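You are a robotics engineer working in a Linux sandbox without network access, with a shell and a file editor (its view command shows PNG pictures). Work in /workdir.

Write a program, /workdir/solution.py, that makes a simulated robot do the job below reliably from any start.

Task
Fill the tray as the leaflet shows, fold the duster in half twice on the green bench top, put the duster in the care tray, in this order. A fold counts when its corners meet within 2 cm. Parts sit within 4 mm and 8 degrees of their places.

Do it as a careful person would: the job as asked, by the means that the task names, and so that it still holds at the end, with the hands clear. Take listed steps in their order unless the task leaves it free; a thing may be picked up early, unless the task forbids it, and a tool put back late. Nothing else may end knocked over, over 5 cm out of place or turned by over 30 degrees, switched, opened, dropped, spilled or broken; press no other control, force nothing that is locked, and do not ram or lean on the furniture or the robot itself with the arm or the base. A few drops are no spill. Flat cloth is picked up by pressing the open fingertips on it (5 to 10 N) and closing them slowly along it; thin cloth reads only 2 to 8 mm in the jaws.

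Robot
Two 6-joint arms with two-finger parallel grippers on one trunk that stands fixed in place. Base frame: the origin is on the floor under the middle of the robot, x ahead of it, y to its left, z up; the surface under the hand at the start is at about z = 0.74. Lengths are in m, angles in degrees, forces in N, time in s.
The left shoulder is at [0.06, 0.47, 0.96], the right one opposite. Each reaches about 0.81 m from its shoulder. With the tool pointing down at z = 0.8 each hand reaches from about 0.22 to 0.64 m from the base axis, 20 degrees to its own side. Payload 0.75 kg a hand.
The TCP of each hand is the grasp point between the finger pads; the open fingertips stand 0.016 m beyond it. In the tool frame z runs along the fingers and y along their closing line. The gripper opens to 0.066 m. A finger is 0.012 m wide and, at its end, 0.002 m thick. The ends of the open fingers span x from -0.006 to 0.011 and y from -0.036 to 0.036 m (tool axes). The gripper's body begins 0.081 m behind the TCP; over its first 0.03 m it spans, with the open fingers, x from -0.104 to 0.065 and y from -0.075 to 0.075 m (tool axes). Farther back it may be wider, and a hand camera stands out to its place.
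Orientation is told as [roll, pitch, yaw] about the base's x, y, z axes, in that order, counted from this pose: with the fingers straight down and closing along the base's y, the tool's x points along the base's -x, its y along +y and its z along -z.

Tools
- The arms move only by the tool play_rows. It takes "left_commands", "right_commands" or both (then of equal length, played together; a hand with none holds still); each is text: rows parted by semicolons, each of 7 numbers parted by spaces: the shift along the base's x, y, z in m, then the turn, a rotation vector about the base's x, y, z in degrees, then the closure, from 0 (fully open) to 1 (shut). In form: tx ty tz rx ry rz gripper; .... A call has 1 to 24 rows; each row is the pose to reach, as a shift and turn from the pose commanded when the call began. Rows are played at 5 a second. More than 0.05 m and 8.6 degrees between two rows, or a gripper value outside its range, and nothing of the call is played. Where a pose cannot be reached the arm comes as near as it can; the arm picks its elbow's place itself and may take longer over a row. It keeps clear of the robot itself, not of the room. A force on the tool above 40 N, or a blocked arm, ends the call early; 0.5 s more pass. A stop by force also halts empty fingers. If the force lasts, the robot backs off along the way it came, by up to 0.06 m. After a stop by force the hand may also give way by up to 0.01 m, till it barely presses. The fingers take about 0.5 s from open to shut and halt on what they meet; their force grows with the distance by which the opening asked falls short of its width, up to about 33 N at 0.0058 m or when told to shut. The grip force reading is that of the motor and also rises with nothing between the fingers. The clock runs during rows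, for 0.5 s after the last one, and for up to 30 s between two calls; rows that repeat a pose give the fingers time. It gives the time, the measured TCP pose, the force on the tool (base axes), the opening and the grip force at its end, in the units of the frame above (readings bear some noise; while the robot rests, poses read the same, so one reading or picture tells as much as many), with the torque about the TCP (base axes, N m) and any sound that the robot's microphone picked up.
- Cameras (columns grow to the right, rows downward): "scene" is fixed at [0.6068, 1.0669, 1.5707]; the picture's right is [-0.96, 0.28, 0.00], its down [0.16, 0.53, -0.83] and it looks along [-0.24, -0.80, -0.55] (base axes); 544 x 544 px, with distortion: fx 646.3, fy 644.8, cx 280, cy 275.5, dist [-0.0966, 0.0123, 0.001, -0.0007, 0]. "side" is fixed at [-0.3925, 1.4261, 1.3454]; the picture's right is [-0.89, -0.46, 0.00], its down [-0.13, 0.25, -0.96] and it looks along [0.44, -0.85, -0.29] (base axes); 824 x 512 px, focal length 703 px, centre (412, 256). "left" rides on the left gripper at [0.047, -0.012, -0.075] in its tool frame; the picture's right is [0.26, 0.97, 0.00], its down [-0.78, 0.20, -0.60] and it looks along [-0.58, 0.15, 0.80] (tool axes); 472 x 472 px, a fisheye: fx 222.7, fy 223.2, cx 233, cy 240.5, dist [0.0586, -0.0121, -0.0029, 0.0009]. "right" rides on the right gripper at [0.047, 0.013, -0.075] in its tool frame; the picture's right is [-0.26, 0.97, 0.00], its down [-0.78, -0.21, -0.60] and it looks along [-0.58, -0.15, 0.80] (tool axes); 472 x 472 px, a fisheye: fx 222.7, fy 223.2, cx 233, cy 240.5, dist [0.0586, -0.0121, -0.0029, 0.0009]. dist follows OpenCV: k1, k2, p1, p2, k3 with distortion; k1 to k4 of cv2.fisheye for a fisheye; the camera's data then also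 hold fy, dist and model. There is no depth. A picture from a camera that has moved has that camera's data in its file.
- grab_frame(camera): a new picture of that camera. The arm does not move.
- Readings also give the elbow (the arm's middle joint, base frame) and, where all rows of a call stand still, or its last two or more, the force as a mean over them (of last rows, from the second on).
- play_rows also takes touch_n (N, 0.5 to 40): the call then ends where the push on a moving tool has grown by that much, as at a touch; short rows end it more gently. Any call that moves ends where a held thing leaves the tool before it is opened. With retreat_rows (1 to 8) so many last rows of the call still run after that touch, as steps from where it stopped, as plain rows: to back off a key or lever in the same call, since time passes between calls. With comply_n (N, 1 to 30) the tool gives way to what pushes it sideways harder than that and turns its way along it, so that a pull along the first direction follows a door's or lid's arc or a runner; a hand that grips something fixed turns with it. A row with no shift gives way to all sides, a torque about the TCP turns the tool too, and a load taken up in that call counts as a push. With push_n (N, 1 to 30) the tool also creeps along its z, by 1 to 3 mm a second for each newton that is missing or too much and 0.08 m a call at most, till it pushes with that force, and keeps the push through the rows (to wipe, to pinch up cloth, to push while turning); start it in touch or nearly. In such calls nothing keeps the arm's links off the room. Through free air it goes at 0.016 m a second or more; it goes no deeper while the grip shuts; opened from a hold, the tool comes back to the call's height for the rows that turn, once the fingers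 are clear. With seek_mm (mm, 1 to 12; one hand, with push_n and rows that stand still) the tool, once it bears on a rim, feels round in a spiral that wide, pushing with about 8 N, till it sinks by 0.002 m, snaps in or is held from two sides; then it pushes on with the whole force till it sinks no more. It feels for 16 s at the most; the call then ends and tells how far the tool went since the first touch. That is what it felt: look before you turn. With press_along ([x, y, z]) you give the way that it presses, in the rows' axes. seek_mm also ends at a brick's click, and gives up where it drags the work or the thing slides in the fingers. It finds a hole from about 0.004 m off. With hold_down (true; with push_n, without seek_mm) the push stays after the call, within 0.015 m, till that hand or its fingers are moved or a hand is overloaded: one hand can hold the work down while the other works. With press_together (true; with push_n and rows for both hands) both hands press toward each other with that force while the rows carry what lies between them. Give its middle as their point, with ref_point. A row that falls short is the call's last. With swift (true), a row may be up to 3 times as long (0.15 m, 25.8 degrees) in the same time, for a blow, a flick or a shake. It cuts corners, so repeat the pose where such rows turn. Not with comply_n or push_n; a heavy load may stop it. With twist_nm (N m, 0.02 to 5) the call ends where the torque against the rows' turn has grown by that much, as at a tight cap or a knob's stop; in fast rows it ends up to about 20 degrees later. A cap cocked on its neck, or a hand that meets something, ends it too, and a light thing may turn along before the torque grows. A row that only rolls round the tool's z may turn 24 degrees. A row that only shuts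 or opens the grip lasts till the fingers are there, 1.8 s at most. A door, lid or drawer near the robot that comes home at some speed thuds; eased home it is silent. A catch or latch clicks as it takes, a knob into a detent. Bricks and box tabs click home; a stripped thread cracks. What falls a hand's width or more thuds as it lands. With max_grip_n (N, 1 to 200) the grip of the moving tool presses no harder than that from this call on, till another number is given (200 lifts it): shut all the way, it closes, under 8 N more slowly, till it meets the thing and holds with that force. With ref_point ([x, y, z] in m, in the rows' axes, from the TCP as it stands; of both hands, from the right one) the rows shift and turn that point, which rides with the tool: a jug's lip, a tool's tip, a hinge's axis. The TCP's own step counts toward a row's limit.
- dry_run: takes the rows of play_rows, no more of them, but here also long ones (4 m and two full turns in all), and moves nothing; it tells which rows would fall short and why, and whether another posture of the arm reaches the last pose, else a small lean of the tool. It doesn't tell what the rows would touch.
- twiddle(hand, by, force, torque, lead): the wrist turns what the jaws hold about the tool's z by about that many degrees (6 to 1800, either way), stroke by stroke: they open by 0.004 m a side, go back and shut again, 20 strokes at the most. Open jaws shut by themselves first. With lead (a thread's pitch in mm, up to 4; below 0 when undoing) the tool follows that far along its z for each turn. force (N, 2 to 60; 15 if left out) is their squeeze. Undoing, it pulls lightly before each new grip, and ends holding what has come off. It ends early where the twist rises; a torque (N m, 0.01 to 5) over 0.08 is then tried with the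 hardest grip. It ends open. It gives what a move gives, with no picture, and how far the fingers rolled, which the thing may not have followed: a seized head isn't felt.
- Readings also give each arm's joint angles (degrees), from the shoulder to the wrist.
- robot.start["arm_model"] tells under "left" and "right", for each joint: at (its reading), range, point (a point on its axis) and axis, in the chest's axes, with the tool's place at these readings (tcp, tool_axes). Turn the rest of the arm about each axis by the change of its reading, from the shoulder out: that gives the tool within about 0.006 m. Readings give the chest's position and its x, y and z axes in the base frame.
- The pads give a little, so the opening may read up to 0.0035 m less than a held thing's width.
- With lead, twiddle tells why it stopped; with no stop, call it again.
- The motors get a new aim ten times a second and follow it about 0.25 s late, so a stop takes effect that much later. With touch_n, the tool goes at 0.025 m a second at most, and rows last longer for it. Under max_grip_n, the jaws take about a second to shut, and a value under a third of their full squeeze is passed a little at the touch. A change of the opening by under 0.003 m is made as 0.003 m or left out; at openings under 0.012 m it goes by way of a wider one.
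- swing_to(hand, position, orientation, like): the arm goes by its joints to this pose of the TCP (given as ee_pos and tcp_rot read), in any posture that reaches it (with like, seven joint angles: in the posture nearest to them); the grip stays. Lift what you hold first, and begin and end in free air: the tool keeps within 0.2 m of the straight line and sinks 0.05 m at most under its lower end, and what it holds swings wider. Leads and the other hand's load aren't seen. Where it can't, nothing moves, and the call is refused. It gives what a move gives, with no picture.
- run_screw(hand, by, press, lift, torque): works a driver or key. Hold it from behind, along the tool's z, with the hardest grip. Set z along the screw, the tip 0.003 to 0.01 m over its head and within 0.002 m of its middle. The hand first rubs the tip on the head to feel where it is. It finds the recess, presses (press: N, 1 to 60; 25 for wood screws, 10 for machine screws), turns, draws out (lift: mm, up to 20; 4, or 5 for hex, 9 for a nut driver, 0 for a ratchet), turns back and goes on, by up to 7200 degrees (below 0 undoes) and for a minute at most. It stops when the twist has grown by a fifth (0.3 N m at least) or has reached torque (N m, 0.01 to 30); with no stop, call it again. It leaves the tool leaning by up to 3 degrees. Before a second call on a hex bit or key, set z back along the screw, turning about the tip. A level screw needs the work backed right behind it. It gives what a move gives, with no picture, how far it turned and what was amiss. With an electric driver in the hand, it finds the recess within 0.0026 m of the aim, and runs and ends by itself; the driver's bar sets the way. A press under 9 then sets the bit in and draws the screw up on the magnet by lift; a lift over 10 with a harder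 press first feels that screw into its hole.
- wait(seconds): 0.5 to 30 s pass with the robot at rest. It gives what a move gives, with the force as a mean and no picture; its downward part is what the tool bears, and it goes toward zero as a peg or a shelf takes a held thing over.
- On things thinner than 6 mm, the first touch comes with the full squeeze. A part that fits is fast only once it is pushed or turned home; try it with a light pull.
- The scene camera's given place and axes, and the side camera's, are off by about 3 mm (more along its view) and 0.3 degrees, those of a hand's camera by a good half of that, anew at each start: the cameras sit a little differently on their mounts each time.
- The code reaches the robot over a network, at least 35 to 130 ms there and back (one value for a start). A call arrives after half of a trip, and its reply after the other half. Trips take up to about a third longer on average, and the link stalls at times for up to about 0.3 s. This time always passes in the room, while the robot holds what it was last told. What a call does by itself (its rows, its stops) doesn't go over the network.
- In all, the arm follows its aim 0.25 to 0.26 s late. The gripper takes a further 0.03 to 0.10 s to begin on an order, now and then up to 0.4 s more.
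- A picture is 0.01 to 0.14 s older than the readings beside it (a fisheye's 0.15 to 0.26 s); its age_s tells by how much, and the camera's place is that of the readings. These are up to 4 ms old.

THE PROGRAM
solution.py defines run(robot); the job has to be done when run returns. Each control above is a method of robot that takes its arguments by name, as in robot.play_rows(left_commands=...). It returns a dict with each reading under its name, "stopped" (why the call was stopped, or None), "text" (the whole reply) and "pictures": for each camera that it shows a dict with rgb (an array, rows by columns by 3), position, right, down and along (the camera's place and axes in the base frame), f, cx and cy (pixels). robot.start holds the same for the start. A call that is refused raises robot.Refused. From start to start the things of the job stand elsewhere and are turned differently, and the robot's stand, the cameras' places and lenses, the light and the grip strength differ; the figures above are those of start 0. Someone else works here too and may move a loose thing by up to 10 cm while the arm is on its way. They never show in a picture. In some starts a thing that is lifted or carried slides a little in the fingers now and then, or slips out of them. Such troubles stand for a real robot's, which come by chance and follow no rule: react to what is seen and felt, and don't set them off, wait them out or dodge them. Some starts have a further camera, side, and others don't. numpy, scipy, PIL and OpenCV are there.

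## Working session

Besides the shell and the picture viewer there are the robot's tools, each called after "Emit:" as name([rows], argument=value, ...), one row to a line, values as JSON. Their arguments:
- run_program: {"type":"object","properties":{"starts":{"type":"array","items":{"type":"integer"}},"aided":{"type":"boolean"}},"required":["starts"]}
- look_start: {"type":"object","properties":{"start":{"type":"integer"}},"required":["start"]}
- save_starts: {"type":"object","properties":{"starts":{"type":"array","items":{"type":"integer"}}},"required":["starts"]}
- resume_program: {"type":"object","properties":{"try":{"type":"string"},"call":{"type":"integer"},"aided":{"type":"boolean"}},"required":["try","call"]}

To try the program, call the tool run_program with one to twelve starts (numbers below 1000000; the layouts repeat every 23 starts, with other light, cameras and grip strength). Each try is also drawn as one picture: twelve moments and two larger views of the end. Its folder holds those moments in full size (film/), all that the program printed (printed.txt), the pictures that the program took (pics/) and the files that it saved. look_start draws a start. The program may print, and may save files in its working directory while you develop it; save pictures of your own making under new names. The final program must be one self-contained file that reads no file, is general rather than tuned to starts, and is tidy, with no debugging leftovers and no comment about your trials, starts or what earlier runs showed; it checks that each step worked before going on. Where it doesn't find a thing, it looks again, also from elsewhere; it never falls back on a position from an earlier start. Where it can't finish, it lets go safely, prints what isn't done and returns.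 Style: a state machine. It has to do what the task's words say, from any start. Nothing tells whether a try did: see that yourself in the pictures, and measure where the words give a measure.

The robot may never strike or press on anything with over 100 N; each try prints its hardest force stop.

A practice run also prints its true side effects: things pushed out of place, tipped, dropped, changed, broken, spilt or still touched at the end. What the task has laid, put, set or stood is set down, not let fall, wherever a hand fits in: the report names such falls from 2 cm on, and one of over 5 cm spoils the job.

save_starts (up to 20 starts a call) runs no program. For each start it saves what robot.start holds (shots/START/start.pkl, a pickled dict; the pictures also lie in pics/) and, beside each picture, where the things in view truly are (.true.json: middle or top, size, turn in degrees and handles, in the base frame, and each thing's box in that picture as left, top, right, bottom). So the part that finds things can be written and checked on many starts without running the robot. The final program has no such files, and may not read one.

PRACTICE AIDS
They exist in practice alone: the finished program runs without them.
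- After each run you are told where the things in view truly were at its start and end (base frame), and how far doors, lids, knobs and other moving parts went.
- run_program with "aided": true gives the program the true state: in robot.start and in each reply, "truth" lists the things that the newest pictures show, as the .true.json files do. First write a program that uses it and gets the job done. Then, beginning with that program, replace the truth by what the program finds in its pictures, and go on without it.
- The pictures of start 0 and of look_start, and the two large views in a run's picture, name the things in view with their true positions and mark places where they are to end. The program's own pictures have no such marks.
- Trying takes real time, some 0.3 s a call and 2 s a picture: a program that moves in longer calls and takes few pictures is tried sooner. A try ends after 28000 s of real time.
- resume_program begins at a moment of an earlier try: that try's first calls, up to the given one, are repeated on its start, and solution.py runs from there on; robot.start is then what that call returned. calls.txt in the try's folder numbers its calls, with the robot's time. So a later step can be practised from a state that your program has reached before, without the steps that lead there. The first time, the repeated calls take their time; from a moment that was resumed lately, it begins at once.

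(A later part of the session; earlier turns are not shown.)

```bash
cd /workdir; wc -l src/*.py; cat src/s5_cloth.py
```

```text
  206 src/s1_core.py
  204 src/s1b_shapes.py
  455 src/s2_body.py
  130 src/s3_site.py
  126 src/s3b_outline.py
  292 src/s4_parts.py
  119 src/s4b_handling.py
  297 src/s5_cloth.py
   33 src/s9_main.py
 1862 total


class Folding:
    """Spreads the duster, folds it and puts it into the tray.

    Limp cloth is laid flat by drawing it up over the bench's front edge; spreading and both folds make use of that."""

    # The fingertips' ways for laying the hanging duster down: x from the front edge, and height.
    LAY_FORTH = [(-0.03, 0.33), (-0.03, 0.215), (0.08, 0.195), (0.2, 0.09), (0.27, 0.03), (0.305, 0.008)]
    LAY_BACK = [(0.34, 0.32), (0.345, 0.29), (0.29, 0.25), (0.2, 0.175), (0.11, 0.085), (0.055, 0.03), (0.028, 0.008)]
    FOLDS = [((0.014, 0.014), (15, 15), FULL_OPEN), ((0.03, 0.016), (22, 36), FULL_OPEN)]   # each hand's inset and lean; the opening

    def __init__(self, body, site):
        self.body, self.site, self.hands = body, site, Handling(body)
        self.left, self.right = body.arms
        self.outline = self.spot = None
        self.edges = []           # sightings of the bench's front edge
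        self.plan = None          # what the next state is to work on
        self.held = []            # where the hands let go of the duster after the last hang
        self.smoothed = False
        self.folds = 0
        self.facing = 0.0         # the heading of the last crease's side
        self.random = np.random.default_rng(0)

    @property
    def front(self):
        """The x of the bench's front edge."""
        return float(np.median(self.edges))

    @property
    def place(self):
        """The middle of the spot where the duster is spread."""
        tray = apply(self.site.tray.frame, np.array([[1, 1, 0], [-1, 1, 0]]) * np.r_[TRAY.HALF, 0])
        return at((self.front + 0.03 + SIDE / 2, max(0.0, tray[:, 1].max() + SIDE / 2 + 0.05)))

    def both(self):
        return zip(self.body.arms, (1, -1))

    @staticmethod
    def leaning(arm, pos, yaw, least=0):
        """The fingertips at pos, leaning away from the shoulder as far as the reach asks."""
        poses = [over(pos, yaw, lean, arm.azimuth(pos)) for lean in range(least, 81, 2)]
        return next((hand for hand in poses if arm.stretch(hand) < arm.LONGEST - 0.005), poses[-1])

    @staticmethod
    def level(arm, pos, closing):
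        """A pose with both fingertips on the bench at pos and the closing line near a heading; None if out of reach."""
        azimuth = arm.azimuth(pos)
        side = wrap(closing - 90 - azimuth, 180)
        for share in (1, 0.8, 0.6, 0.4, 0.2, 0):
            for lean in range(0, int(25 + 20 * (1 - share * abs(side) / 90)), 2):
                hand = over(pos, azimuth + share * side, lean)
                if arm.reaches(hand) and arm.reaches(shifted(hand, UP * 0.06)):
                    return hand
        return None

    def find_front(self):
        """Has both hands look down on the bench's front edge."""
        for x, yaw in ((0.3, 10), (0.35, 40), (0.27, -20), (0.4, 0)):
            self.body.go({arm: [raised(arm.pose, 0.15), (tool(at((x, 0.17 * side), 0.2), -yaw * side), FULL_OPEN)] for arm, side in self.both()}, rest=2)
            self.edges += [x for arm in self.body.arms for x in [self.body.picture(arm).find_bench_edge()] if x is not None]
            if len(self.edges) > 1:
                return
        raise Setback("the bench's edge was not found")

    def look(self):
        """Looks the duster over from above with both hands, till its whole outline is known."""
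        body, pictures, spot = self.body, [], self.spot
        if spot is None:
            seen = self.site.CELLS[self.site.yellow]
            spot = np.median(seen, axis=0) if len(seen) else (0.45, 0.1)
        for attempt, yaw in enumerate((80, 50, 85, 20, 80)):
            middle = at((np.clip(spot[0], 0.32, 0.52), np.clip(spot[1], -0.3, 0.3)), 0.26)
            body.go({arm: [raised(arm.pose, 0.12), (self.leaning(arm, middle + [0, 0.12 * side, 0], -yaw * side, 16), FULL_OPEN)]
                     for arm, side in self.both()}, rest=2)
            pictures += [body.picture(arm) for arm in body.arms]
            self.outline = outline = Outline(pictures)
            if not outline.found:
                spot = (0.42, 0.25 * (-1) ** attempt)
            elif len(outline.unseen):
                spot = (outline.middle + outline.unseen.mean(axis=0)) / 2
            else:
                break
        if not outline.found:
            raise Setback("the duster was not found on the bench")
        self.spot = outline.middle
        return outline

    def spread(self):
        """Looks how the duster lies and chooses the next step to get it flat."""
        if not self.edges:
            self.find_front()
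        self.folds = 0
        outline = self.look()
        smoothed, self.smoothed = self.smoothed, False
        if outline.area > 0.9 * SIDE ** 2 and outline.misfit(SIDE, SIDE) < 0.015 and outline.stray < 0.02:
            cuts, askew = outline.cuts(), wrap(heading(outline.corners[1] - outline.corners[0]), 90)
            if cuts.max() < 0.009 and outline.stray < 0.012 and abs(askew) < 25 and dist(outline.middle, self.place) < 0.07:
                return State.FOLD
            if cuts.max() >= 0.009 and not smoothed:
                self.plan = outline.corners[cuts.argmax()]
                return State.SMOOTH
        tips = [tip for tip in outline.tips() if tip.pos[0] > self.front - 0.005]
        return self.choose_pair(tips) or self.choose_tip(tips)

    def choose_pair(self, tips):
        """Plans to hang the duster by the two tips that are most likely neighbouring corners, and not by the same two again."""
        chance = {tip: (tip.odds + 0.08) * self.random.uniform(0.7, 1) for tip in tips}
        again = {tip: any(dist(tip.pos, spot) < 0.08 for spot in self.held) for tip in tips}
        across = 0.5 if self.outline.area < 0.4 * SIDE ** 2 else 0
        pairs = [(chance[a] * chance[b] * np.interp(dist(a.pos, b.pos) / SIDE, [0.45, 0.85, 1.05, 1.15], [0, 1, 1, across])
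                  * (0.03 if again[a] and again[b] else 1), a, b) for a in tips for b in tips if 20 < heading(a.pos - b.pos) < 160]
        for worth, a, b in sorted(pairs, key=lambda pair: -pair[0]):
            hands = {self.left: self.corner_pinch(self.left, a, b), self.right: self.corner_pinch(self.right, b, a)}
            if worth > 0.015 and all(hands.values()):
                whole = self.outline.area > 0.6 * SIDE ** 2 or (self.outline.bow(a, b) < 0.015 and 0.9 < dist(a.pos, b.pos) / SIDE < 1.05)
                beyond = np.cross(self.outline.middle - b.pos, unit(a.pos - b.pos))[2] > 0.04
                self.plan = hands, SIDE - 0.075 if whole else 0.32, beyond
                return State.HANG
        return None

    def corner_pinch(self, arm, tip, other):
        """The pose for a pinch at a tip, and the turn that leaves it untwisted on the way to the other; None if out of reach."""
        half = np.sign(wrap(tip.inward - heading(other.pos - tip.pos))) * min(tip.angles[1] / 2, 45)
        edge = tip.inward - half
        spot = tip.pos + (0.029 * along(edge) + 0.011 * along(edge + 2 * half) if abs(half) > 32 else 0.028 * along(tip.inward))
        hand = self.level(arm, spot, edge if abs(half) > 32 else tip.inward)
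        return None if hand is None or spot[0] < self.front + 0.012 else (hand, wrap(-90 * np.sign(arm.shoulder[1]) - edge))

    def choose_tip(self, tips):
        """Plans to drag the duster by one tip."""
        singles = [((tip.odds + 0.05) * self.random.uniform(0.6, 1) * (tilt(hand) - 80), arm, hand) for arm in self.body.arms for tip in tips
                   for hand in [self.level(arm, tip.pos + 0.026 * along(tip.inward), tip.inward)] if hand is not None]
        if not singles:
            raise Setback("the duster is out of reach")
        self.plan = max(singles, key=lambda single: single[0])[1:]
        return State.DRAG

    def take(self, hands, opening, push=Handling.PUSH):
        for arm in self.body.arms:
            if arm not in hands:
                self.body.park(arm)
        self.body.go({arm: [raised(arm.pose, 0.12), (shifted(hand, UP * 0.09), opening)] for arm, hand in hands.items()})
        self.hands.pinch(hands, opening, push)

    def draw_out(self, arm):
        """Lets the duster hang from one hand and lays it along the bench."""
        self.spot, self.held, side = self.place, [], np.sign(arm.shoulder[1])
        course = [(-0.13, 0.42), (-0.13, 0.42), (-0.13, 0.38), (-0.06, 0.23), (0.05, 0.09), (0.16 + 0.04 * side, 0.02)]
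        spots = [at(self.spot + [-0.03, side * y, 0], height) for y, height in course]
        first = fingertips(arm) + UP * np.clip(BENCH_Z + 0.3 - arm.pos[2], 0, 0.2)
        self.body.move({arm: [self.leaning(arm, first, heading(arm.pose[:3, 1]) - 90)]
                        + [self.leaning(arm, spot, arm.azimuth(spot)) for spot in spots]}, step=0.03, rest=1)
        self.hands.release([arm])

    def drag(self):
        arm, hand = self.plan
        self.take({arm: hand}, 0.04, 7)
        self.draw_out(arm)
        return State.SPREAD

    def hang(self):
        """Lets the duster hang from both hands, stretches it, and lays it down on the side of the hands where it lay."""
        (pinches, most, beyond), arms = self.plan, self.body.arms
        self.take({arm: pinches[arm][0] for arm in arms}, 0.04, 10 if self.outline.area > 0.6 * SIDE ** 2 else 6)
        self.spot = self.place
        across = fingertips(self.left) - fingertips(self.right)
        start, span, turned = fingertips(self.right) + across / 2, dist(across[:2], 0), wrap(90 - heading(across))
        first = {arm: arm.azimuth(arm.pos) + wrap(heading(arm.pose[:3, 1]) - 90 - arm.azimuth(arm.pos)) for arm in arms}
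        last = {arm: side * np.clip(side * (first[arm] + pinches[arm][1]), -80, 15) for arm, side in self.both()}

        def paths(course):
            return {arm: [self.leaning(arm, middle + side * span / 2 * along(90 - turned * (1 - share)), first[arm] + share * (last[arm] - first[arm]))
                          for middle, share in course] for arm, side in self.both()}

        span = min(span, most)
        top = at((self.front + (0.2 if beyond else 0.08), self.spot[1]), 0.33)
        self.hands.carry(paths([(start + UP * 0.12, 0)] + [(at(start, 0.26) * (1 - s) + top * s, s) for s in (0.25, 0.5, 0.75, 1)]), step=0.03)
        span = self.hands.stretch(most)
        self.spot = self.spot + [0, max(0, span - 0.21) / 2, 0]
        lay = paths([(at((self.front + x, self.spot[1]), height), 1) for x, height in (self.LAY_BACK if beyond else self.LAY_FORTH)])
        for arm in arms:
            flat = self.level(arm, apply(lay[arm][-1], FINGERTIPS[:3, 3]), last[arm] + 90)
            if flat is not None and dist(offset(flat, lay[arm][-1])[3:], 0) < 45:
                lay[arm][-1] = flat
        self.hands.carry(lay, step=0.025)
        self.held = [fingertips(arm) for arm in arms]
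        self.hands.level(arms, 6)
        self.hands.stroke(arms, FULL_OPEN, 6, {arm: np.array([0, 0.025 * side, 0]) for arm, side in self.both()})
        self.hands.lift(arms, 0.06)
        return State.SPREAD

    def smooth(self):
        """Brushes a corner that stands up outward."""
        inward = heading(self.outline.middle - self.plan)
        arm = self.left if self.plan[1] > self.outline.middle[1] else self.right
        hand = self.level(arm, self.plan + 0.042 * along(inward), inward)
        self.smoothed = True
        if hand is not None:
            self.hands.brush(arm, hand, -0.012 * along(inward))
        return State.SPREAD

    def slide(self):
        """Turns the folded duster and takes it to its place."""
        middle = self.outline.middle
        arm = self.left if middle[1] > -0.03 else self.right
        self.body.park(self.body.other(arm))
        self.spot, self.facing = self.place + [0.01, 0, 0], self.facing + self.plan
        self.hands.slide(arm, middle, self.spot, self.plan)
        return State.REVIEW

    def abreast(self, span, leans, course):
        """Paths for the hands side by side, facing each other. The course gives x from the front edge, height and pitch."""
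        return {arm: [pose(at((self.front + x, self.place[1] + side * span / 2), height), turn([0, pitch, 0])) @ over(np.zeros(3), -90 * side, lean)
                      for x, height, pitch in course] for (arm, side), lean in zip(self.both(), leans)}

    def fold(self):
        """Lifts the duster by its middle line, so that the halves hang together, and lays both the same way."""
        body, hands, arms = self.body, self.hands, self.body.arms
        insets, leans, opening = self.FOLDS[self.folds]
        sides = {arm: self.outline.side(90 * side) for arm, side in self.both()}
        body.go({arm: [over((a + b) / 2 + UP * 0.13, heading(b - a) + 90, lean - 5)] for (arm, (a, b)), lean in zip(sides.items(), leans)}, rest=2)
        close = {arm: Outline([body.picture(arm)]) for arm in arms}
        frames = [close[arm].measure(*sides[arm]) if close[arm].found else None for arm in arms]
        if any(frame is None for frame in frames):
            raise Setback("the duster no longer lies as it did")
        if self.folds:
            frames[1] = frames[0] @ pose([0, apply(inverse(frames[0]), frames[1][:3, 3])[1], 0], turn(UP * 180))
        hands.pinch({arm: over(apply(frame, [0, inset, 0]), heading(frame[:3, 1]), lean)
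                     for arm, frame, inset, lean in zip(arms, frames, insets, leans)}, opening)
        span = dist(fingertips(self.left), fingertips(self.right))
        hands.carry({arm: [shifted(arm.pose, UP * 0.12)] for arm in arms})
        hands.carry(self.abreast(span, leans, [(0.08, 0.16, 0)]), step=0.025)
        span = hands.stretch(SIDE / (1 + self.folds) - sum(insets) + 0.004 - 0.008 * self.folds)
        course = [(-0.03, 0.16, 10), (-0.03, 0.075, 15), (0.03, 0.07, 25), (0.09, 0.05, 35), (0.15, 0.02, 35), (0.18, 0.008, 35), (0.19, 0.003, 35)]
        hands.carry(self.abreast(span, leans, course), step=0.018)
        hands.release(arms, 0.022, np.array([1.3, 0, 0]))
        self.folds, self.facing, self.spot, self.held = self.folds + 1, 0.0, at((self.front + 0.14, self.place[1])), []
        return State.REVIEW

    def peel(self):
        """Takes the top layer of a badly folded duster by its open corner and shakes the folds out."""
        corner = self.outline.side(self.facing + 90)[1]
        inward = heading(self.outline.middle - corner)
        self.folds = 0
        self.take({self.left: self.level(self.left, corner + 0.034 * along(inward), inward)}, 0.036, 6)
        self.draw_out(self.left)
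        return State.SPREAD

    def review(self):
        """Looks whether the last fold is good, and what comes next."""
        outline = self.look()
        if outline.misfit(SIDE / self.folds, SIDE / 2) > 0.03:
            return State.PEEL if self.folds == 2 else State.SPREAD
        if self.folds == 2:
            return State.STOW
        start, end = outline.side(self.facing)
        self.facing = heading(end - start) - 90
        self.plan = np.clip(wrap(-90 - self.facing), -105, 105)
        return State.SLIDE if abs(self.plan) > 18 or dist(outline.middle, self.place) > 0.06 else State.FOLD

    def stow(self):
        """Takes the folded duster by its closed corner, which ties all layers, and draws it into the tray."""
        body, site, arm = self.body, self.site, self.right
        body.park(self.left)
        body.travel(arm, tool(apply(site.tray.frame, [0, 0, 0.22]), 0, 5))
        site.look(arm, hunt=True)
        corner = self.outline.side(self.facing)[0]
        inward = unit(self.outline.middle - corner)
        yaw = heading(inward) - 90
        self.take({arm: over(corner + 0.028 * inward, yaw, 15)}, 0.05)
        course = [(-0.078, 0.205, 0.075), (-0.078, 0.145, 0.075), (-0.043, 0.075, 0.06), (-0.008, 0.005, 0.04), (0.017, -0.045, 0.02), (0.027, -0.06, 0.008)]
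        self.hands.carry({arm: [over(fingertips(arm) + UP * 0.035, yaw, 15)] + [site.tray.frame @ over(spot, 35, 15) for spot in course]}, step=0.018)
        self.hands.release([arm], 0.03)
        return State.CONFIRM

    def confirm(self):
        self.body.travel(self.right, tool(apply(self.site.tray.frame, [0, 0, 0.2]), 0, 0))
        self.body.picture(self.right)
        return State.DONE

    def recover(self):
        """After a setback: lays down what the hands have lifted, clears them, and starts from a new look."""
        body = self.body
        holding = [arm for arm in body.arms if self.hands.holds(arm) and arm.aim_width == 0]
        if any(fingertips(arm)[2] > BENCH_Z + 0.05 or fingertips(arm)[0] < self.front + 0.02 for arm in holding):
            ahead = max(0.0, self.front + 0.1 - min(fingertips(arm)[0] for arm in body.arms))
            body.move({arm: [raised(arm.pose, 0.16), shifted(raised(arm.pose, 0.16), [ahead, 0, 0])] for arm in body.arms}, step=0.03)
            body.grip({body.other(holding[0]): FULL_OPEN}, rest=2)
            body.park(body.other(holding[0]))
            self.draw_out(holding[0])
            self.folds = 0
        elif holding:
            body.shift({arm: [UP * (BENCH_Z + 0.012 - fingertips(arm)[2])] * 2 for arm in holding})
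        body.grip({arm: FULL_OPEN for arm in body.arms}, rest=2)
        body.move({arm: [raised(arm.pose, 0.15)] for arm in body.arms}, step=0.025)
        return State.REVIEW if self.folds else State.SPREAD
```

```bash
cd /workdir; cat src/s4b_handling.py; cat src/s9_main.py; cat dev/e28.py; cat dev/cy.py
```

```text
# ---------------------------------------------------------------- hands on cloth

FINGERTIPS = pose([0.0035, 0, TIP])   # the point between the fingers' ends, in the tool's frame
DOWN = [0, 0, -1]


def fingertips(arm):
    return (arm.pose @ FINGERTIPS)[:3, 3]


def over(spot, yaw, lean=0.0, toward=None):
    """The TCP pose that has the fingertips at this spot."""
    return tool(spot, yaw, lean, toward) @ inverse(FINGERTIPS)


class Handling:
    """The ways in which the fingers work on cloth that lies on the bench."""

    PUSH = 10

    def __init__(self, body):
        self.body = body

    def press(self, hands, opening, push=PUSH):
        """Sets the fingertips on the cloth, both hands at once so that neither drags it from under the other."""
        body = self.body
        body.go({arm: [raised(arm.pose, 0.08), (shifted(hand, UP * 0.06), opening), shifted(hand, UP * 0.03)]
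                 for arm, hand in hands.items()}, rest=1)
        for arm, hand in hands.items():
            body.come_down(arm, shifted(hand, UP * 0.016), within=0.0012, tries=4)
        body.shift({arm: [UP * (hand[2, 3] - arm.pos[2]) * share for share in (0.3, 0.6, 0.8, 1)] for arm, hand in hands.items()})
        self.level(hands, push)

    def level(self, arms, push):
        """Rolls each pressing hand till the torque shows that its two fingers share the load."""
        def roll(arm):
            return np.degrees(np.arcsin(arm.pose[2, 1]))

        axes = {arm: unit(np.cross(arm.pose[:3, 1], UP)) for arm in arms}
        steps = {arm: np.clip(-roll(arm), -8, 8) for arm in arms}
        for _ in range(8):
            self.body.shift({arm: [np.r_[0, 0, 0, axes[arm] * steps[arm]]] * 3 for arm in arms}, push_n=push, press_along=DOWN)
            pressing = {arm: arm.force[2] > push - 3 for arm in arms}
            for arm in arms:
                uneven = -(arm.torque @ axes[arm]) / (max(arm.force[2], 3) * (arm.width / 2 + 0.003))
                side = np.sign(uneven) * (abs(uneven) > 0.4 and pressing[arm] and arm.width > 0.025)
                steps[arm] = -side * np.clip(side * roll(arm), 0.3, 8)
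            if all(pressing.values()) and not any(steps.values()):
                break

    def stroke(self, arms, opening, push, drift=None):
        """Takes the fingers slowly to an opening while they press; each hand may drift by some step meanwhile."""
        for _ in range(3):
            count = int(max(abs(opening - arm.width) for arm in arms) / 0.008) + 1
            rows = {arm: [(shifted(arm.reading, share * (drift[arm] if drift else 0)), arm.width + share * (opening - arm.width))
                          for share in np.r_[np.arange(1, count + 1) / count, 1]] for arm in arms}
            if not self.body.play(rows, push_n=push, press_along=DOWN):
                break
            drift = None

    def pinch(self, hands, opening, push=PUSH):
        """Gathers a ridge of cloth between the fingers and lifts it a little."""
        self.press(hands, opening, push)
        self.stroke(hands, 0, push)
        self.lift(hands, 0.03)
        if not all(self.holds(arm) for arm in hands):
            raise Setback("the fingers missed the duster")

    def lift(self, arms, height):
        self.body.shift({arm: [UP * h for h in np.linspace(0, height, int(height / 0.02) + 2)[1:]] for arm in arms})

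    @staticmethod
    def holds(arm):
        return 0.0005 < arm.width < 0.025

    def carry(self, paths, **options):
        self.body.go(paths, **{"step": 0.02, "rest": 1, **options})
        if not all(self.holds(arm) for arm in paths):
            raise Setback("the duster slipped out of the fingers")

    def stretch(self, most):
        """Draws the hands apart till the cloth between them is taut, or to the most it can be; gives the span then."""
        left, right = self.body.arms
        for _ in range(5):
            across = fingertips(left) - fingertips(right)
            slack = most - dist(across, 0)
            if slack < 0.003 or (right.force - left.force) @ unit(across) > 15:
                break
            steps = np.outer(np.linspace(0, slack / 2 + 0.001, int(slack / 0.016) + 3)[1:], unit(across))
            self.body.shift({left: steps, right: -steps}, touch_n=7)
        return dist(fingertips(left), fingertips(right))

    def release(self, arms, opening=0.04, away=np.zeros(3)):
        """Opens the fingers and takes them up; on the way they may tip the ridge over that they held."""
        self.body.grip({arm: opening for arm in arms}, rest=2)
        self.body.shift({arm: [UP * h + away * min(h, 0.03) for h in (0.008, 0.016, 0.028, 0.05, 0.08)] for arm in arms})

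    def brush(self, arm, hand, drift):
        """Opens the fingers just above the cloth, while the hand drifts by some step."""
        self.press({arm: hand}, 0.012, 6)
        clear = shifted(arm.pose, UP * 0.005)
        self.body.come_down(arm, clear, within=0.0015, tries=4)
        self.body.play({arm: [(shifted(arm.reading, share * drift), 0.012 + share * 0.054) for share in (0.25, 0.5, 0.75, 1, 1)]})
        self.lift([arm], 0.06)

    def slide(self, arm, middle, target, turned):
        """Shifts and turns lying cloth under the open fingertips."""
        self.press({arm: over(middle, arm.azimuth(middle) - turned / 2, 24)}, FULL_OPEN)
        goal = nudged(arm.pose, np.r_[(target - fingertips(arm))[:2], 0, 0, 0, turned])
        for _ in range(6):
            miss = offset(arm.pose, goal) * [1, 1, 0, 0, 0, 1]
            if dist(miss[:2], 0) < 0.012 and abs(miss[5]) < 5:
                break
            share = 1 / max(1, abs(miss[5]) / 45, dist(miss[:2], 0) / 0.12)
            self.body.move({arm: [nudged(arm.pose, miss * share * s) for s in (0.33, 0.67, 1)]}, step=0.012, swing=5, push_n=self.PUSH, press_along=DOWN)
            self.level([arm], self.PUSH)
        self.lift([arm], 0.06)


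# ---------------------------------------------------------------- the state machine

class Job:
    SETBACKS = 5

    def __init__(self, robot):
        self.body = Body(robot)
        self.site = Site(self.body)
        self.filling = filling = Filling(self.body, self.site)
        self.folding = folding = Folding(self.body, self.site)
        self.handlers = {State.SURVEY: filling.survey, State.CHOOSE: filling.choose, State.SEARCH: filling.search,
                         State.PICK: filling.pick, State.RELAY: filling.relay, State.INSERT: filling.insert,
                         State.CHECK: filling.check, State.SPREAD: folding.spread, State.DRAG: folding.drag,
                         State.HANG: folding.hang, State.SMOOTH: folding.smooth, State.SLIDE: folding.slide, State.PEEL: folding.peel,
                         State.FOLD: folding.fold, State.REVIEW: folding.review, State.STOW: folding.stow,
                         State.CONFIRM: folding.confirm}

    def run(self):
        state, setbacks, steps = State.SURVEY, 0, 0
        while state is not State.DONE and setbacks < self.SETBACKS and steps < 60:
            steps += 1
            try:
                state = self.handlers[state]()
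            except Setback as setback:
                setbacks += 1
                print(f"{state.name.lower()}: {str(setback)[:90]}")
                state = self.handlers[state].__self__.recover()


def run(robot):
    Job(robot).run()
from cy import *
def run(robot):
    job=prepare(robot); spies(job); job.handlers[State.SURVEY](); clear(job); f=job.folding; b=job.body; f.find_front(); save(job); log('front',f.edges); END[0]=640
    s0=Handling.stretch
    def stretch(s,most):
        r=s0(s,most)
        if f.outline.area>0.9*SIDE**2 and fingertips(b.left)[2]<0.95:
            b.call('wait',seconds=4); dus('waited',job,'scene')
            b.shift({a:[UP*h for h in (0.04,0,0.04,0,0.04,0,0,0)] for a in b.arms}); dus('shaken',job,'scene')
        return r
    Handling.stretch=stretch
    state=State.SPREAD
    while ev.REC.clock<END[0]:
        state=go(job,state,60,[State.STOW])
        if state is State.STOW: state=State.PEEL
"""the real program with a log of the cloth steps"""
from cx import *
import pickle,os
def gaps(c): 
    if c is None: return '-'
    return ' '.join('%d%d:%.0f'%(i,j,dist(c[i],c[j])*1e3) for i in range(4) for j in range(i) if dist(c[i],c[j])<0.1)
def spies(job):
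    f=job.folding; L,R=job.body.arms
    def say(s,o,*a):
        dus('look')
        return 'area %.2f stray %.0f fit %.0f cuts %s front %.0f quad %s GAPS %s'%(o.area/SIDE**2,o.stray*1000,1000*o.misfit(SIDE/max(s.folds,1),SIDE/(2 if s.folds else 1)),(o.cuts()*1e3).round(),s.front*1e3,(o.corners[:,:2]*1000).round().ravel(),gaps(corners()))
    spy(Folding,'look',say)
    def pin(s,r,hands,*a,**k):
        dus('pinched',job,'scene')
        return ' '.join('%s %.1f %s'%(x.side,x.width*1000,(fingertips(x)*1e3).round()) for x in hands)+' GAPS '+gaps(corners())
    spy(Handling,'pinch',pin)
    def st(s,r,most):
        dus('hanging',job,'scene'); return 'span %.0f of %.0f pull %.1f widths %.1f %.1f GAPS %s'%(r*1e3,most*1e3,(R.force-L.force)[1],L.width*1e3,R.width*1e3,gaps(corners()))
    spy(Handling,'stretch',st)
    spy(Folding,'choose_pair',lambda s,r,t:r and 'most %.0f %s'%(s.plan[1]*1e3,'back' if s.plan[2] else 'forth'))
    def conf(s,r): dus('end',job,'scene'); return 'GAPS '+gaps(corners())
    spy(Folding,'confirm',conf)
    p0=Handling.press
    def press(s,hands,*a):
        log('   press',*['%s%.0f/%.0f'%((apply(h,FINGERTIPS[:3,3])[:2]*1e3).round(),heading(h[:3,1])-90,180-tilt(h)) for h in hands.values()]); return p0(s,hands,*a)
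    Handling.press=press
    r0=Handling.release
    def release(s,arms,*a):
        if len(arms)==2: dus('placed',job,'scene'); log('   tips',*[(fingertips(x)*1e3).round() for x in arms],'GAPS',gaps(corners()))
        return r0(s,arms,*a)
    Handling.release=release
END=[9999]
def go(job,state,n=40,until=()):
    for _ in range(n):
        try: state=job.handlers[state]()
        except Setback as e: state=job.handlers0[state].__self__.recover()
        if state is State.DONE or state in until or (ev.REC.clock>END[0] and state in(State.SPREAD,State.PEEL)): break
    log('END',state); return state
def save(job):
    pickle.dump({a.side:(a.errors,a.camera_shift) for a in job.body.arms},open('cal.pkl','wb')); pickle.dump(job.site.tray.frame,open('tray.pkl','wb')); pickle.dump(job.folding.edges,open('edge.pkl','wb'))
def run(robot):
    job=prepare(robot); spies(job); state=go(job,State.SURVEY,50,[State.SPREAD]); save(job); log('FILLED',job.site.filled)
    if state is State.SPREAD:
        state=go(job,state,30,[State.STOW,State.PEEL])
        if state in (State.STOW,State.PEEL): go(job,State.PEEL,30,[State.PEEL])
```

```bash
cd /workdir; cat src/s3b_outline.py; cat dev/sm.py; cat dev/fs.py; cat dev/cx.py; cat dev/ev.py
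```

```text
# ---------------------------------------------------------------- the duster as it lies

SIDE = 0.288                      # the duster's side


class Tip:
    """A point of the outline that may be one of the duster's corners."""

    def __init__(self, ring, index):
        around = np.roll(ring, -index, axis=0)
        self.index, self.pos = index, at(around[0])
        self.angles = [wrap(heading(around[-n] - around[0]) - heading(around[n] - around[0]) - 180) + 180 for n in (6, 12, 25)]
        self.inward = heading(unit(around[15] - around[0]) + unit(around[-15] - around[0]))
        self.bent = sum(from_line(side, side[0], side[-1]).max() for side in (around[3:30], around[-30:-3]))
        near, middle, _ = self.angles
        self.odds = np.exp(-(max(near - 105, 0) / 25) ** 2 - (max(middle - 97, 0) / 20) ** 2) / (1 + (self.bent / 0.012) ** 2)


class Outline:
    """The duster's outline, put together from pictures. Its ring runs anticlockwise."""

    STEP, FIRST = 0.002, np.array([0.14, -0.7])
    GRID = np.stack(np.meshgrid(np.arange(0.14, 0.82, STEP), np.arange(-0.7, 0.66, STEP), [BENCH_Z + 0.002]), axis=-1)[:, :, 0]

    def __init__(self, pictures, floor=0.0):
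        sums, weights = np.zeros(self.GRID.shape), np.full(self.GRID.shape[:2], 1e-9)
        for picture in pictures:
            pixels = picture.pixels(self.GRID + UP * floor)
            weight = sample(picture.open, pixels) * (0.3 / np.linalg.norm(self.GRID - picture.pos, axis=2)) ** 6
            likes = np.dstack([picture.like(COLOUR[name]) for name in ("cloth", "bench", "wood")])
            sums, weights = sums + weight[..., None] * sample(likes, pixels), weights + weight
        cloth, bench, wood = np.moveaxis(sums, 2, 0) / weights
        votes = cloth - np.maximum(np.maximum(bench, wood), 0.25)
        self.known = weights > 0.01
        mask = np.uint8((votes > 0) & self.known)
        contours, _ = cv2.findContours(cv2.morphologyEx(mask, cv2.MORPH_CLOSE, np.ones((3, 3))), cv2.RETR_EXTERNAL, cv2.CHAIN_APPROX_NONE)
        contour = max(contours, key=cv2.contourArea, default=np.zeros((1, 1, 2), np.int32))
        self.area = cv2.contourArea(contour) * self.STEP ** 2
        self.found = self.area > 0.006
        if self.found:
            self.mask = cv2.drawContours(0 * mask, [contour], 0, 1, -1)
            self.middle = at(self.GRID[self.mask > 0].mean(axis=0))
            self.unseen = self.GRID[(cv2.dilate(self.mask, np.ones((5, 5))) > 0) & ~self.known]
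            self.ring = self.trace(contour[:, 0] if cv2.contourArea(contour, True) > 0 else contour[::-1, 0], votes)
            self.corners, self.stray = self.quad()

    def trace(self, cells, votes):
        """Evenly spaced points along the line where the votes change sign."""
        votes = cv2.GaussianBlur(votes.astype(np.float32), (0, 0), 0.7)
        field, points = np.dstack([votes, *np.gradient(votes)[::-1]]), cells.astype(float)
        for _ in range(2):
            vote, slope = np.split(sample(field, points), [1], axis=1)
            points -= np.clip(vote * slope / ((slope ** 2).sum(axis=1, keepdims=True) + 0.01), -0.6, 0.6)
        points = sum(np.roll(points, n, axis=0) for n in (-1, 0, 0, 1)) / 4 * self.STEP + self.FIRST
        run = np.cumsum(np.linalg.norm(points - np.roll(points, 1, axis=0), axis=1))
        return np.stack([np.interp(np.arange(0, run[-1], self.STEP), run, c, period=run[-1]) for c in points.T], axis=1)

    def tips(self):
        ahead, behind = (np.roll(self.ring, n, axis=0) - self.ring for n in (-8, 8))
        sharp = (unit(ahead) * unit(behind)).sum(axis=1) - 2 * (ahead[:, 0] * behind[:, 1] < ahead[:, 1] * behind[:, 0])
        peak = sharp >= np.max([np.roll(sharp, n) for n in range(-10, 11)], axis=0)
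        return [Tip(self.ring, i) for i in np.flatnonzero(peak & (sharp > -0.87))]

    def bow(self, one, other):
        """How far the outline strays from a straight line between two tips."""
        ring, steps = np.roll(self.ring, -one.index, axis=0), (other.index - one.index) % len(self.ring)
        return min(from_line(part, ring[0], ring[steps]).max() for part in (ring[:steps + 1], ring[steps:]))

    def quad(self):
        """Four corners that span the outline, anticlockwise, and how far the outline strays from their sides."""
        corners = cv2.boxPoints(cv2.minAreaRect(self.ring.astype(np.float32))).astype(float)
        corners = corners[np.argsort([heading(c - self.middle[:2]) for c in corners])]
        for _ in range(3):
            away = np.array([from_line(self.ring, a, b) for a, b in zip(corners, np.roll(corners, -1, axis=0))])
            lines = []
            for i in range(4):
                own = self.ring[away.argmin(axis=0) == i]
                if len(own) < 10:
                    return np.array([at(c) for c in corners]), 1.0
                dx, dy, x, y = cv2.fitLine(own.astype(np.float32), cv2.DIST_L1, 0, 1e-4, 1e-3)[:, 0]
                lines.append(np.cross([x, y, 1], [x + dx, y + dy, 1]))
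            meets = np.cross(np.roll(lines, 1, axis=0), lines)
            corners = meets[:, :2] / (meets[:, 2:] + 1e-12)
        return np.array([at(c) for c in corners]), float(away.min(axis=0).max())

    def side(self, facing):
        """The ends of the side that faces nearest to a heading."""
        ends = zip(self.corners, np.roll(self.corners, -1, axis=0))
        return min(ends, key=lambda side: abs(wrap(heading(side[1] - side[0]) - 90 - facing)))

    def misfit(self, length, breadth):
        """How far the four sides and the diagonals are from those of a rectangle."""
        sides = np.linalg.norm(self.corners - np.roll(self.corners, 1, axis=0), axis=1)
        skew = abs(dist(*self.corners[::2]) - dist(*self.corners[1::2])) / 2
        return max(skew, min(np.abs(np.roll(sides, n) - [length, breadth] * 2).max() for n in (0, 1)))

    def cuts(self):
        """For each corner: how much of it is missing, as when it stands up."""
        ahead, behind = (unit(np.roll(self.corners, n, axis=0) - self.corners) for n in (-1, 1))
        true = [self.corner(*corner) for corner in zip(self.corners, ahead, behind)]
        return np.array([0.03 if corner is None else np.linalg.norm(self.ring - corner[:2], axis=1).min() for corner in true])

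    def measure(self, start, end):
        """A side that should run from start to end: the frame at its true middle, with x along it and y inward."""
        half, frame = dist(start, end) / 2, pose((start + end) / 2, turn(UP * heading(end - start)))
        x, y = ((self.ring - frame[:2, 3]) @ frame[:2, :2]).T
        ends = [x[(np.abs(x - sign * half) < 0.022) & (np.abs(y - 0.027) < 0.015)] for sign in (-1, 1)]
        flanks = [y[(np.abs(x - place) < 0.018) & (np.abs(y) < 0.022)] for place in (0.028 - half, 0, half - 0.028)]
        if min(map(len, ends + flanks)) < 8:
            return None
        first, middle, last = map(np.median, flanks)
        return frame @ pose([sum(map(np.median, ends)) / 2, middle, 0], turn(UP * heading([2 * half - 0.056, last - first])))

    def corner(self, guess, one, other):
        """The true place of a corner near the guess, from which the sides run in these two directions."""
        axes = np.array([one, other])
        for reach in (0.03, 0.012):
            local = (self.ring - guess[:2]) @ axes[:, :2].T
            facing = (np.roll(local, -2, axis=0) - np.roll(local, 2, axis=0)) ** 2
            sides = [local[(np.abs(local[:, 1 - i] - 0.02) < reach + 0.002) & (np.abs(local[:, i]) < reach) & (facing[:, i] < facing[:, 1 - i]), i] for i in (0, 1)]
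            if min(map(len, sides)) < 5:
                return None
            guess = guess + np.array([np.median(side) for side in sides]) @ axes
        return guess
"""sm.py run: one compact line a start"""
import sys,glob,re
for d in sorted(glob.glob('/workdir/runs/%s_*'%sys.argv[1]),key=lambda d:int(d.split('start')[1])):
    out=[]
    for l in open(d+'/log.txt'):
        w=l.split()
        if len(w)<3: continue
        if w[2]=='look': out.append('[%s %s s%s f%s%s]'%(w[0],w[4][1:] if w[4][0]=='0' else w[4],w[6],w[8],(' '+l.split('GAPS')[1].strip()) if prev in('REVIEW',) else ''))
        elif w[2]=='SETBACK': out.append('!'+' '.join(w[3:9]))
        elif w[2]=='FILLED': out=['filled '+w[3]]
        elif w[2]=='pinch' and prev in('FOLD','PEEL'): out.append('w'+'/'.join(w[i+1] for i in range(len(w)) if w[i] in('left','right')))
        elif w[2]=='choose_pair': out.append(w[5][0]+('' if w[4]=='320' else '='))
        elif w[2]=='confirm': out.append(' '.join(w[3:]))
        elif w[2].isupper() and len(w)==3:
            prev=w[2]
            if w[2] not in('SPREAD','REVIEW','SURVEY','HANG'): out.append(w[2])
    print(d.split('_')[1],' '.join(out))
"""fs.py runs.. -> signed errors of the folds"""
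import sys,glob,re,numpy as np
def C(l):
    m=re.findall(r'\((-?\d+) (-?\d+) (\d+)\)',l); return np.array(m,float) if len(m)==4 else None
for r in sys.argv[1:]:
  for d in sorted(glob.glob('/workdir/runs/%s_*'%r),key=lambda d:int(d.split('start')[1])):
    try: L=open(d+'/log.txt').read().splitlines()
    except: continue
    last=None; pend=None; w=''
    for l in L:
        if 'TRUE look' in l and C(l) is not None: last=C(l)
        elif l.endswith(' FOLD') and last is not None: pend=last; w=''
        elif ' pinch ' in l and pend is not None: t=l.split(); w+='/'.join(t[i+1] for i in range(len(t)) if t[i] in('left','right'))
        elif 'SETBACK' in l: pend=None
        elif ' look area' in l and pend is not None:
            b,c=pend,last; pend=None; t=l.split(); seen='s%s f%s'%(t[6],t[8]); tag='%s:%s'%(d[14:].replace('_start','s'),t[0])
            D=np.linalg.norm(b[:,None,:2]-b[:,:2],axis=2)
            o=np.argsort(b[:,0]); near,far=o[:2],o[2:]
            if (D+np.eye(4)*999).min()>100:
                nr,nl=near[np.argsort(b[near,1])]; fr,fl=far[np.argsort(b[far,1])]
                print(tag,'F1',w,seen,'shear %+.0f sides L%.0f R%.0f N%.0f F%.0f z%.0f | far-near L(%+.0f %+.0f) R(%+.0f %+.0f)'%((D[nr,fl]-D[nl,fr])/1.414,D[nl,fl],D[nr,fr],D[nl,nr],D[fl,fr],b[:,2].max()-741,*(c[fl]-c[nl])[:2],*(c[fr]-c[nr])[:2]))
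                top={nl,nr}
            else:
                try: on,of=[[i for i in s if i in top][0] for s in(near,far)]; i_n,i_f=[[i for i in s if i not in top][0] for s in(near,far)]
                except Exception: on,i_n=near; of,i_f=far
                G=np.linalg.norm(c[:,None]-c,axis=2).max()
                print(tag,'   F2',w,seen,'in: inner-outer N(%+.0f %+.0f) F(%+.0f %+.0f) | out N(%+.0f %+.0f) F(%+.0f %+.0f) outer far-near(%+.0f %+.0f) WORST %.0f'%(*(b[i_n]-b[on])[:2],*((b[i_f]-b[of])[:2]*[-1,1]),*(c[i_n]-c[on])[:2],*(c[i_f]-c[of])[:2],*(c[of]-c[on])[:2],G))
"""cloth experiments: survey, parts cleared away with the truth"""
import ev, traceback
from ev import *
from data import NAME
def corners():
    d=ev.REC.thing('duster'); return np.array(d[0]['own_corners']) if d else None
def dus(tag,job=None,cam=None):
    if cam: job.body.call('grab_frame',camera=cam)
    d=ev.REC.thing('duster')
    log('  TRUE',tag,d and (' '.join('(%d %d %d)'%tuple(x) for x in corners()*1000),d[0]['lies_open'],d[0]['top_z']))
def clear(job):
    b=job.body; job.body.call('grab_frame',camera='scene')
    T=[t for t in ev.REC.start['truth']+ev.REC.truth if t['name'] in NAME]; P=[]
    for t in T:
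        if all(dist(t['centre'],u['centre'])>0.01 for u in P): P.append(t)
    for k,t in enumerate(sorted(P,key=lambda t:-t['foot_top_z'][1])):
        p=at(t['centre'],NAME[t['name']].grip-0.005); arm=b.left if p[1]>-0.03 else b.right; b.park(b.other(arm)); s=np.sign(arm.shoulder[1])
        h=job.folding.leaning(arm,p,arm.azimuth(p))
        b.move({arm:[raised(arm.pose,0.14),(raised(h,0.13),FULL_OPEN),h]},step=0.049,rest=1); b.grip({arm:0})
        b.move({arm:[raised(h,0.15),tool([0.3+0.05*k,0.75*s,0.88]),tool([0.3+0.05*k,0.75*s,0.8])]},step=0.049); b.grip({arm:FULL_OPEN},rest=0)
    job.site.parts=[]
def begin(robot):
    job=prepare(robot); job.handlers[State.SURVEY](); clear(job); log('place',job.folding.place*1000)
    def say(s,o,*a):
        c,st=o.quad(); dus('look')
        return 'area %.2f stray %.0f quad %s'%(o.area/SIDE**2,st*1000,(c[:,:2]*1000).ravel())
    spy(Folding,'look',say)
    spy(Folding,'pinch',lambda s,r,arm,*a,**k:'%s %.1f'%(arm.side,arm.width*1000))
    spy(Folding,'spread',lambda s,r:' '.join('%s%s'%(a.side,h[:2,3]*1000) for a,h in s.grasps.items()))
    return job
def flatten(job,n=14):
    state=State.SPREAD
    for _ in range(n):
        try: state=job.handlers[state]()
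        except Setback as e:
            job.folding.release(job.body.arms); state=State.SPREAD
        if state is State.FOLD: return True
def crumple(job):
    f=job.folding; b=job.body; r=f.random; o=f.outline
    for _ in range(200):
        p=at(o.middle[:2]+r.uniform(-0.12,0.12,2)); h=f.level(b.left,p,r.uniform(0,180))
        if o.covers(p) and h is not None: break
    f.grasps={b.left:h}
    try:
        f.take(); q=at((r.uniform(0.38,0.5),r.uniform(0.0,0.25)))
        b.move({b.left:[f.leaning(b.left,x,0) for x in (p+UP*0.3,q+UP*0.33,q+UP*0.12)]})
    except Setback: pass
    f.release([b.left]); o.middle=q
def run(robot):
    job=begin(robot); job.folding.random=np.random.default_rng(int(abs(robot.start['left_ee_pos'][0])*1e4))
    for k in range(2):
        log('FLAT',flatten(job))
        if k==0: crumple(job)
"""runs the real program, with a log (log.txt) of states and stops"""
import sol
from sol import *
from harness import *
np.set_printoptions(precision=1,suppress=True,linewidth=200)
K=np.r_[[1e3]*3,1,1,1]
LOG=None
def log(*a): print('%d %.0f'%(REC.n,REC.clock),*a,file=LOG,flush=True)
def spy(cls,name,say):
    f=getattr(cls,name)
    def g(self,*a,**k):
        r=f(self,*a,**k); t=say(self,r,*a,**k)
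        if t: log('  ',name,t)
        return r
    setattr(cls,name,g)
def prepare(robot):
    global LOG,REC
    LOG=open('log.txt','w'); REC=Rec(robot); job=Job(REC)
    def hook(n,k,r):
        if r.get('stopped'): log('     stop',r['stopped'][:110])
        if 'seek_mm' in k: log('     seek',[v for q,v in r.items() if 'went' in q])
    REC.hook=hook
    job.handlers0=dict(job.handlers)
    for s,h in list(job.handlers.items()):
        def g(s=s,h=h):
            log(s.name)
            try: return getattr(h.__self__,h.__name__)() if hasattr(h,'__self__') else h()
            except Setback as e: log('SETBACK',str(e)[:150]); raise
        g.__self__=h.__self__; job.handlers[s]=g
    spy(Body,'come_down',lambda s,r,arm,T,**k:str(offset(T,arm.pose)*K))
    spy(Site,'see_load',lambda s,r,p:str(offset(tool([0,0,0]),inverse(s.load.frame))*K))
    spy(Filling,'choose',lambda s,r:r is State.PICK and '%s %s %s yaw %.0f lean %.0f %s'%(s.part.name,s.arm.side,s.mark.pos[:2]*1000,heading(s.grasp[:3,1])-90,180-tilt(s.grasp),s.direct))
    spy(Filling,'survey',lambda s,r:' '.join('%s%s%.2f'%(m.shape.name[:2],m.pos[:2]*1000,m.quality) for m in s.site.parts+[s.site.tray]))
    def rel(s,r,width):
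        return None
    f0=Body.shift
    def shift(self,steps,**o):
        r=f0(self,steps,**o); st=job.site
        if 'touch_n' in o and st.load and st.tray_seen is not None: log('   in pocket',apply(inverse(st.tray_seen@TRAY.seat(st.filled)),st.load.pose[:3,3])*1000)
        return r
    Body.shift=shift
    spy(Filling,'is_seated',lambda s,r,*a:str(r))
    return job
def run(robot):
    job=prepare(robot); job.run(); log('END',job.site.filled,time.process_time())
```

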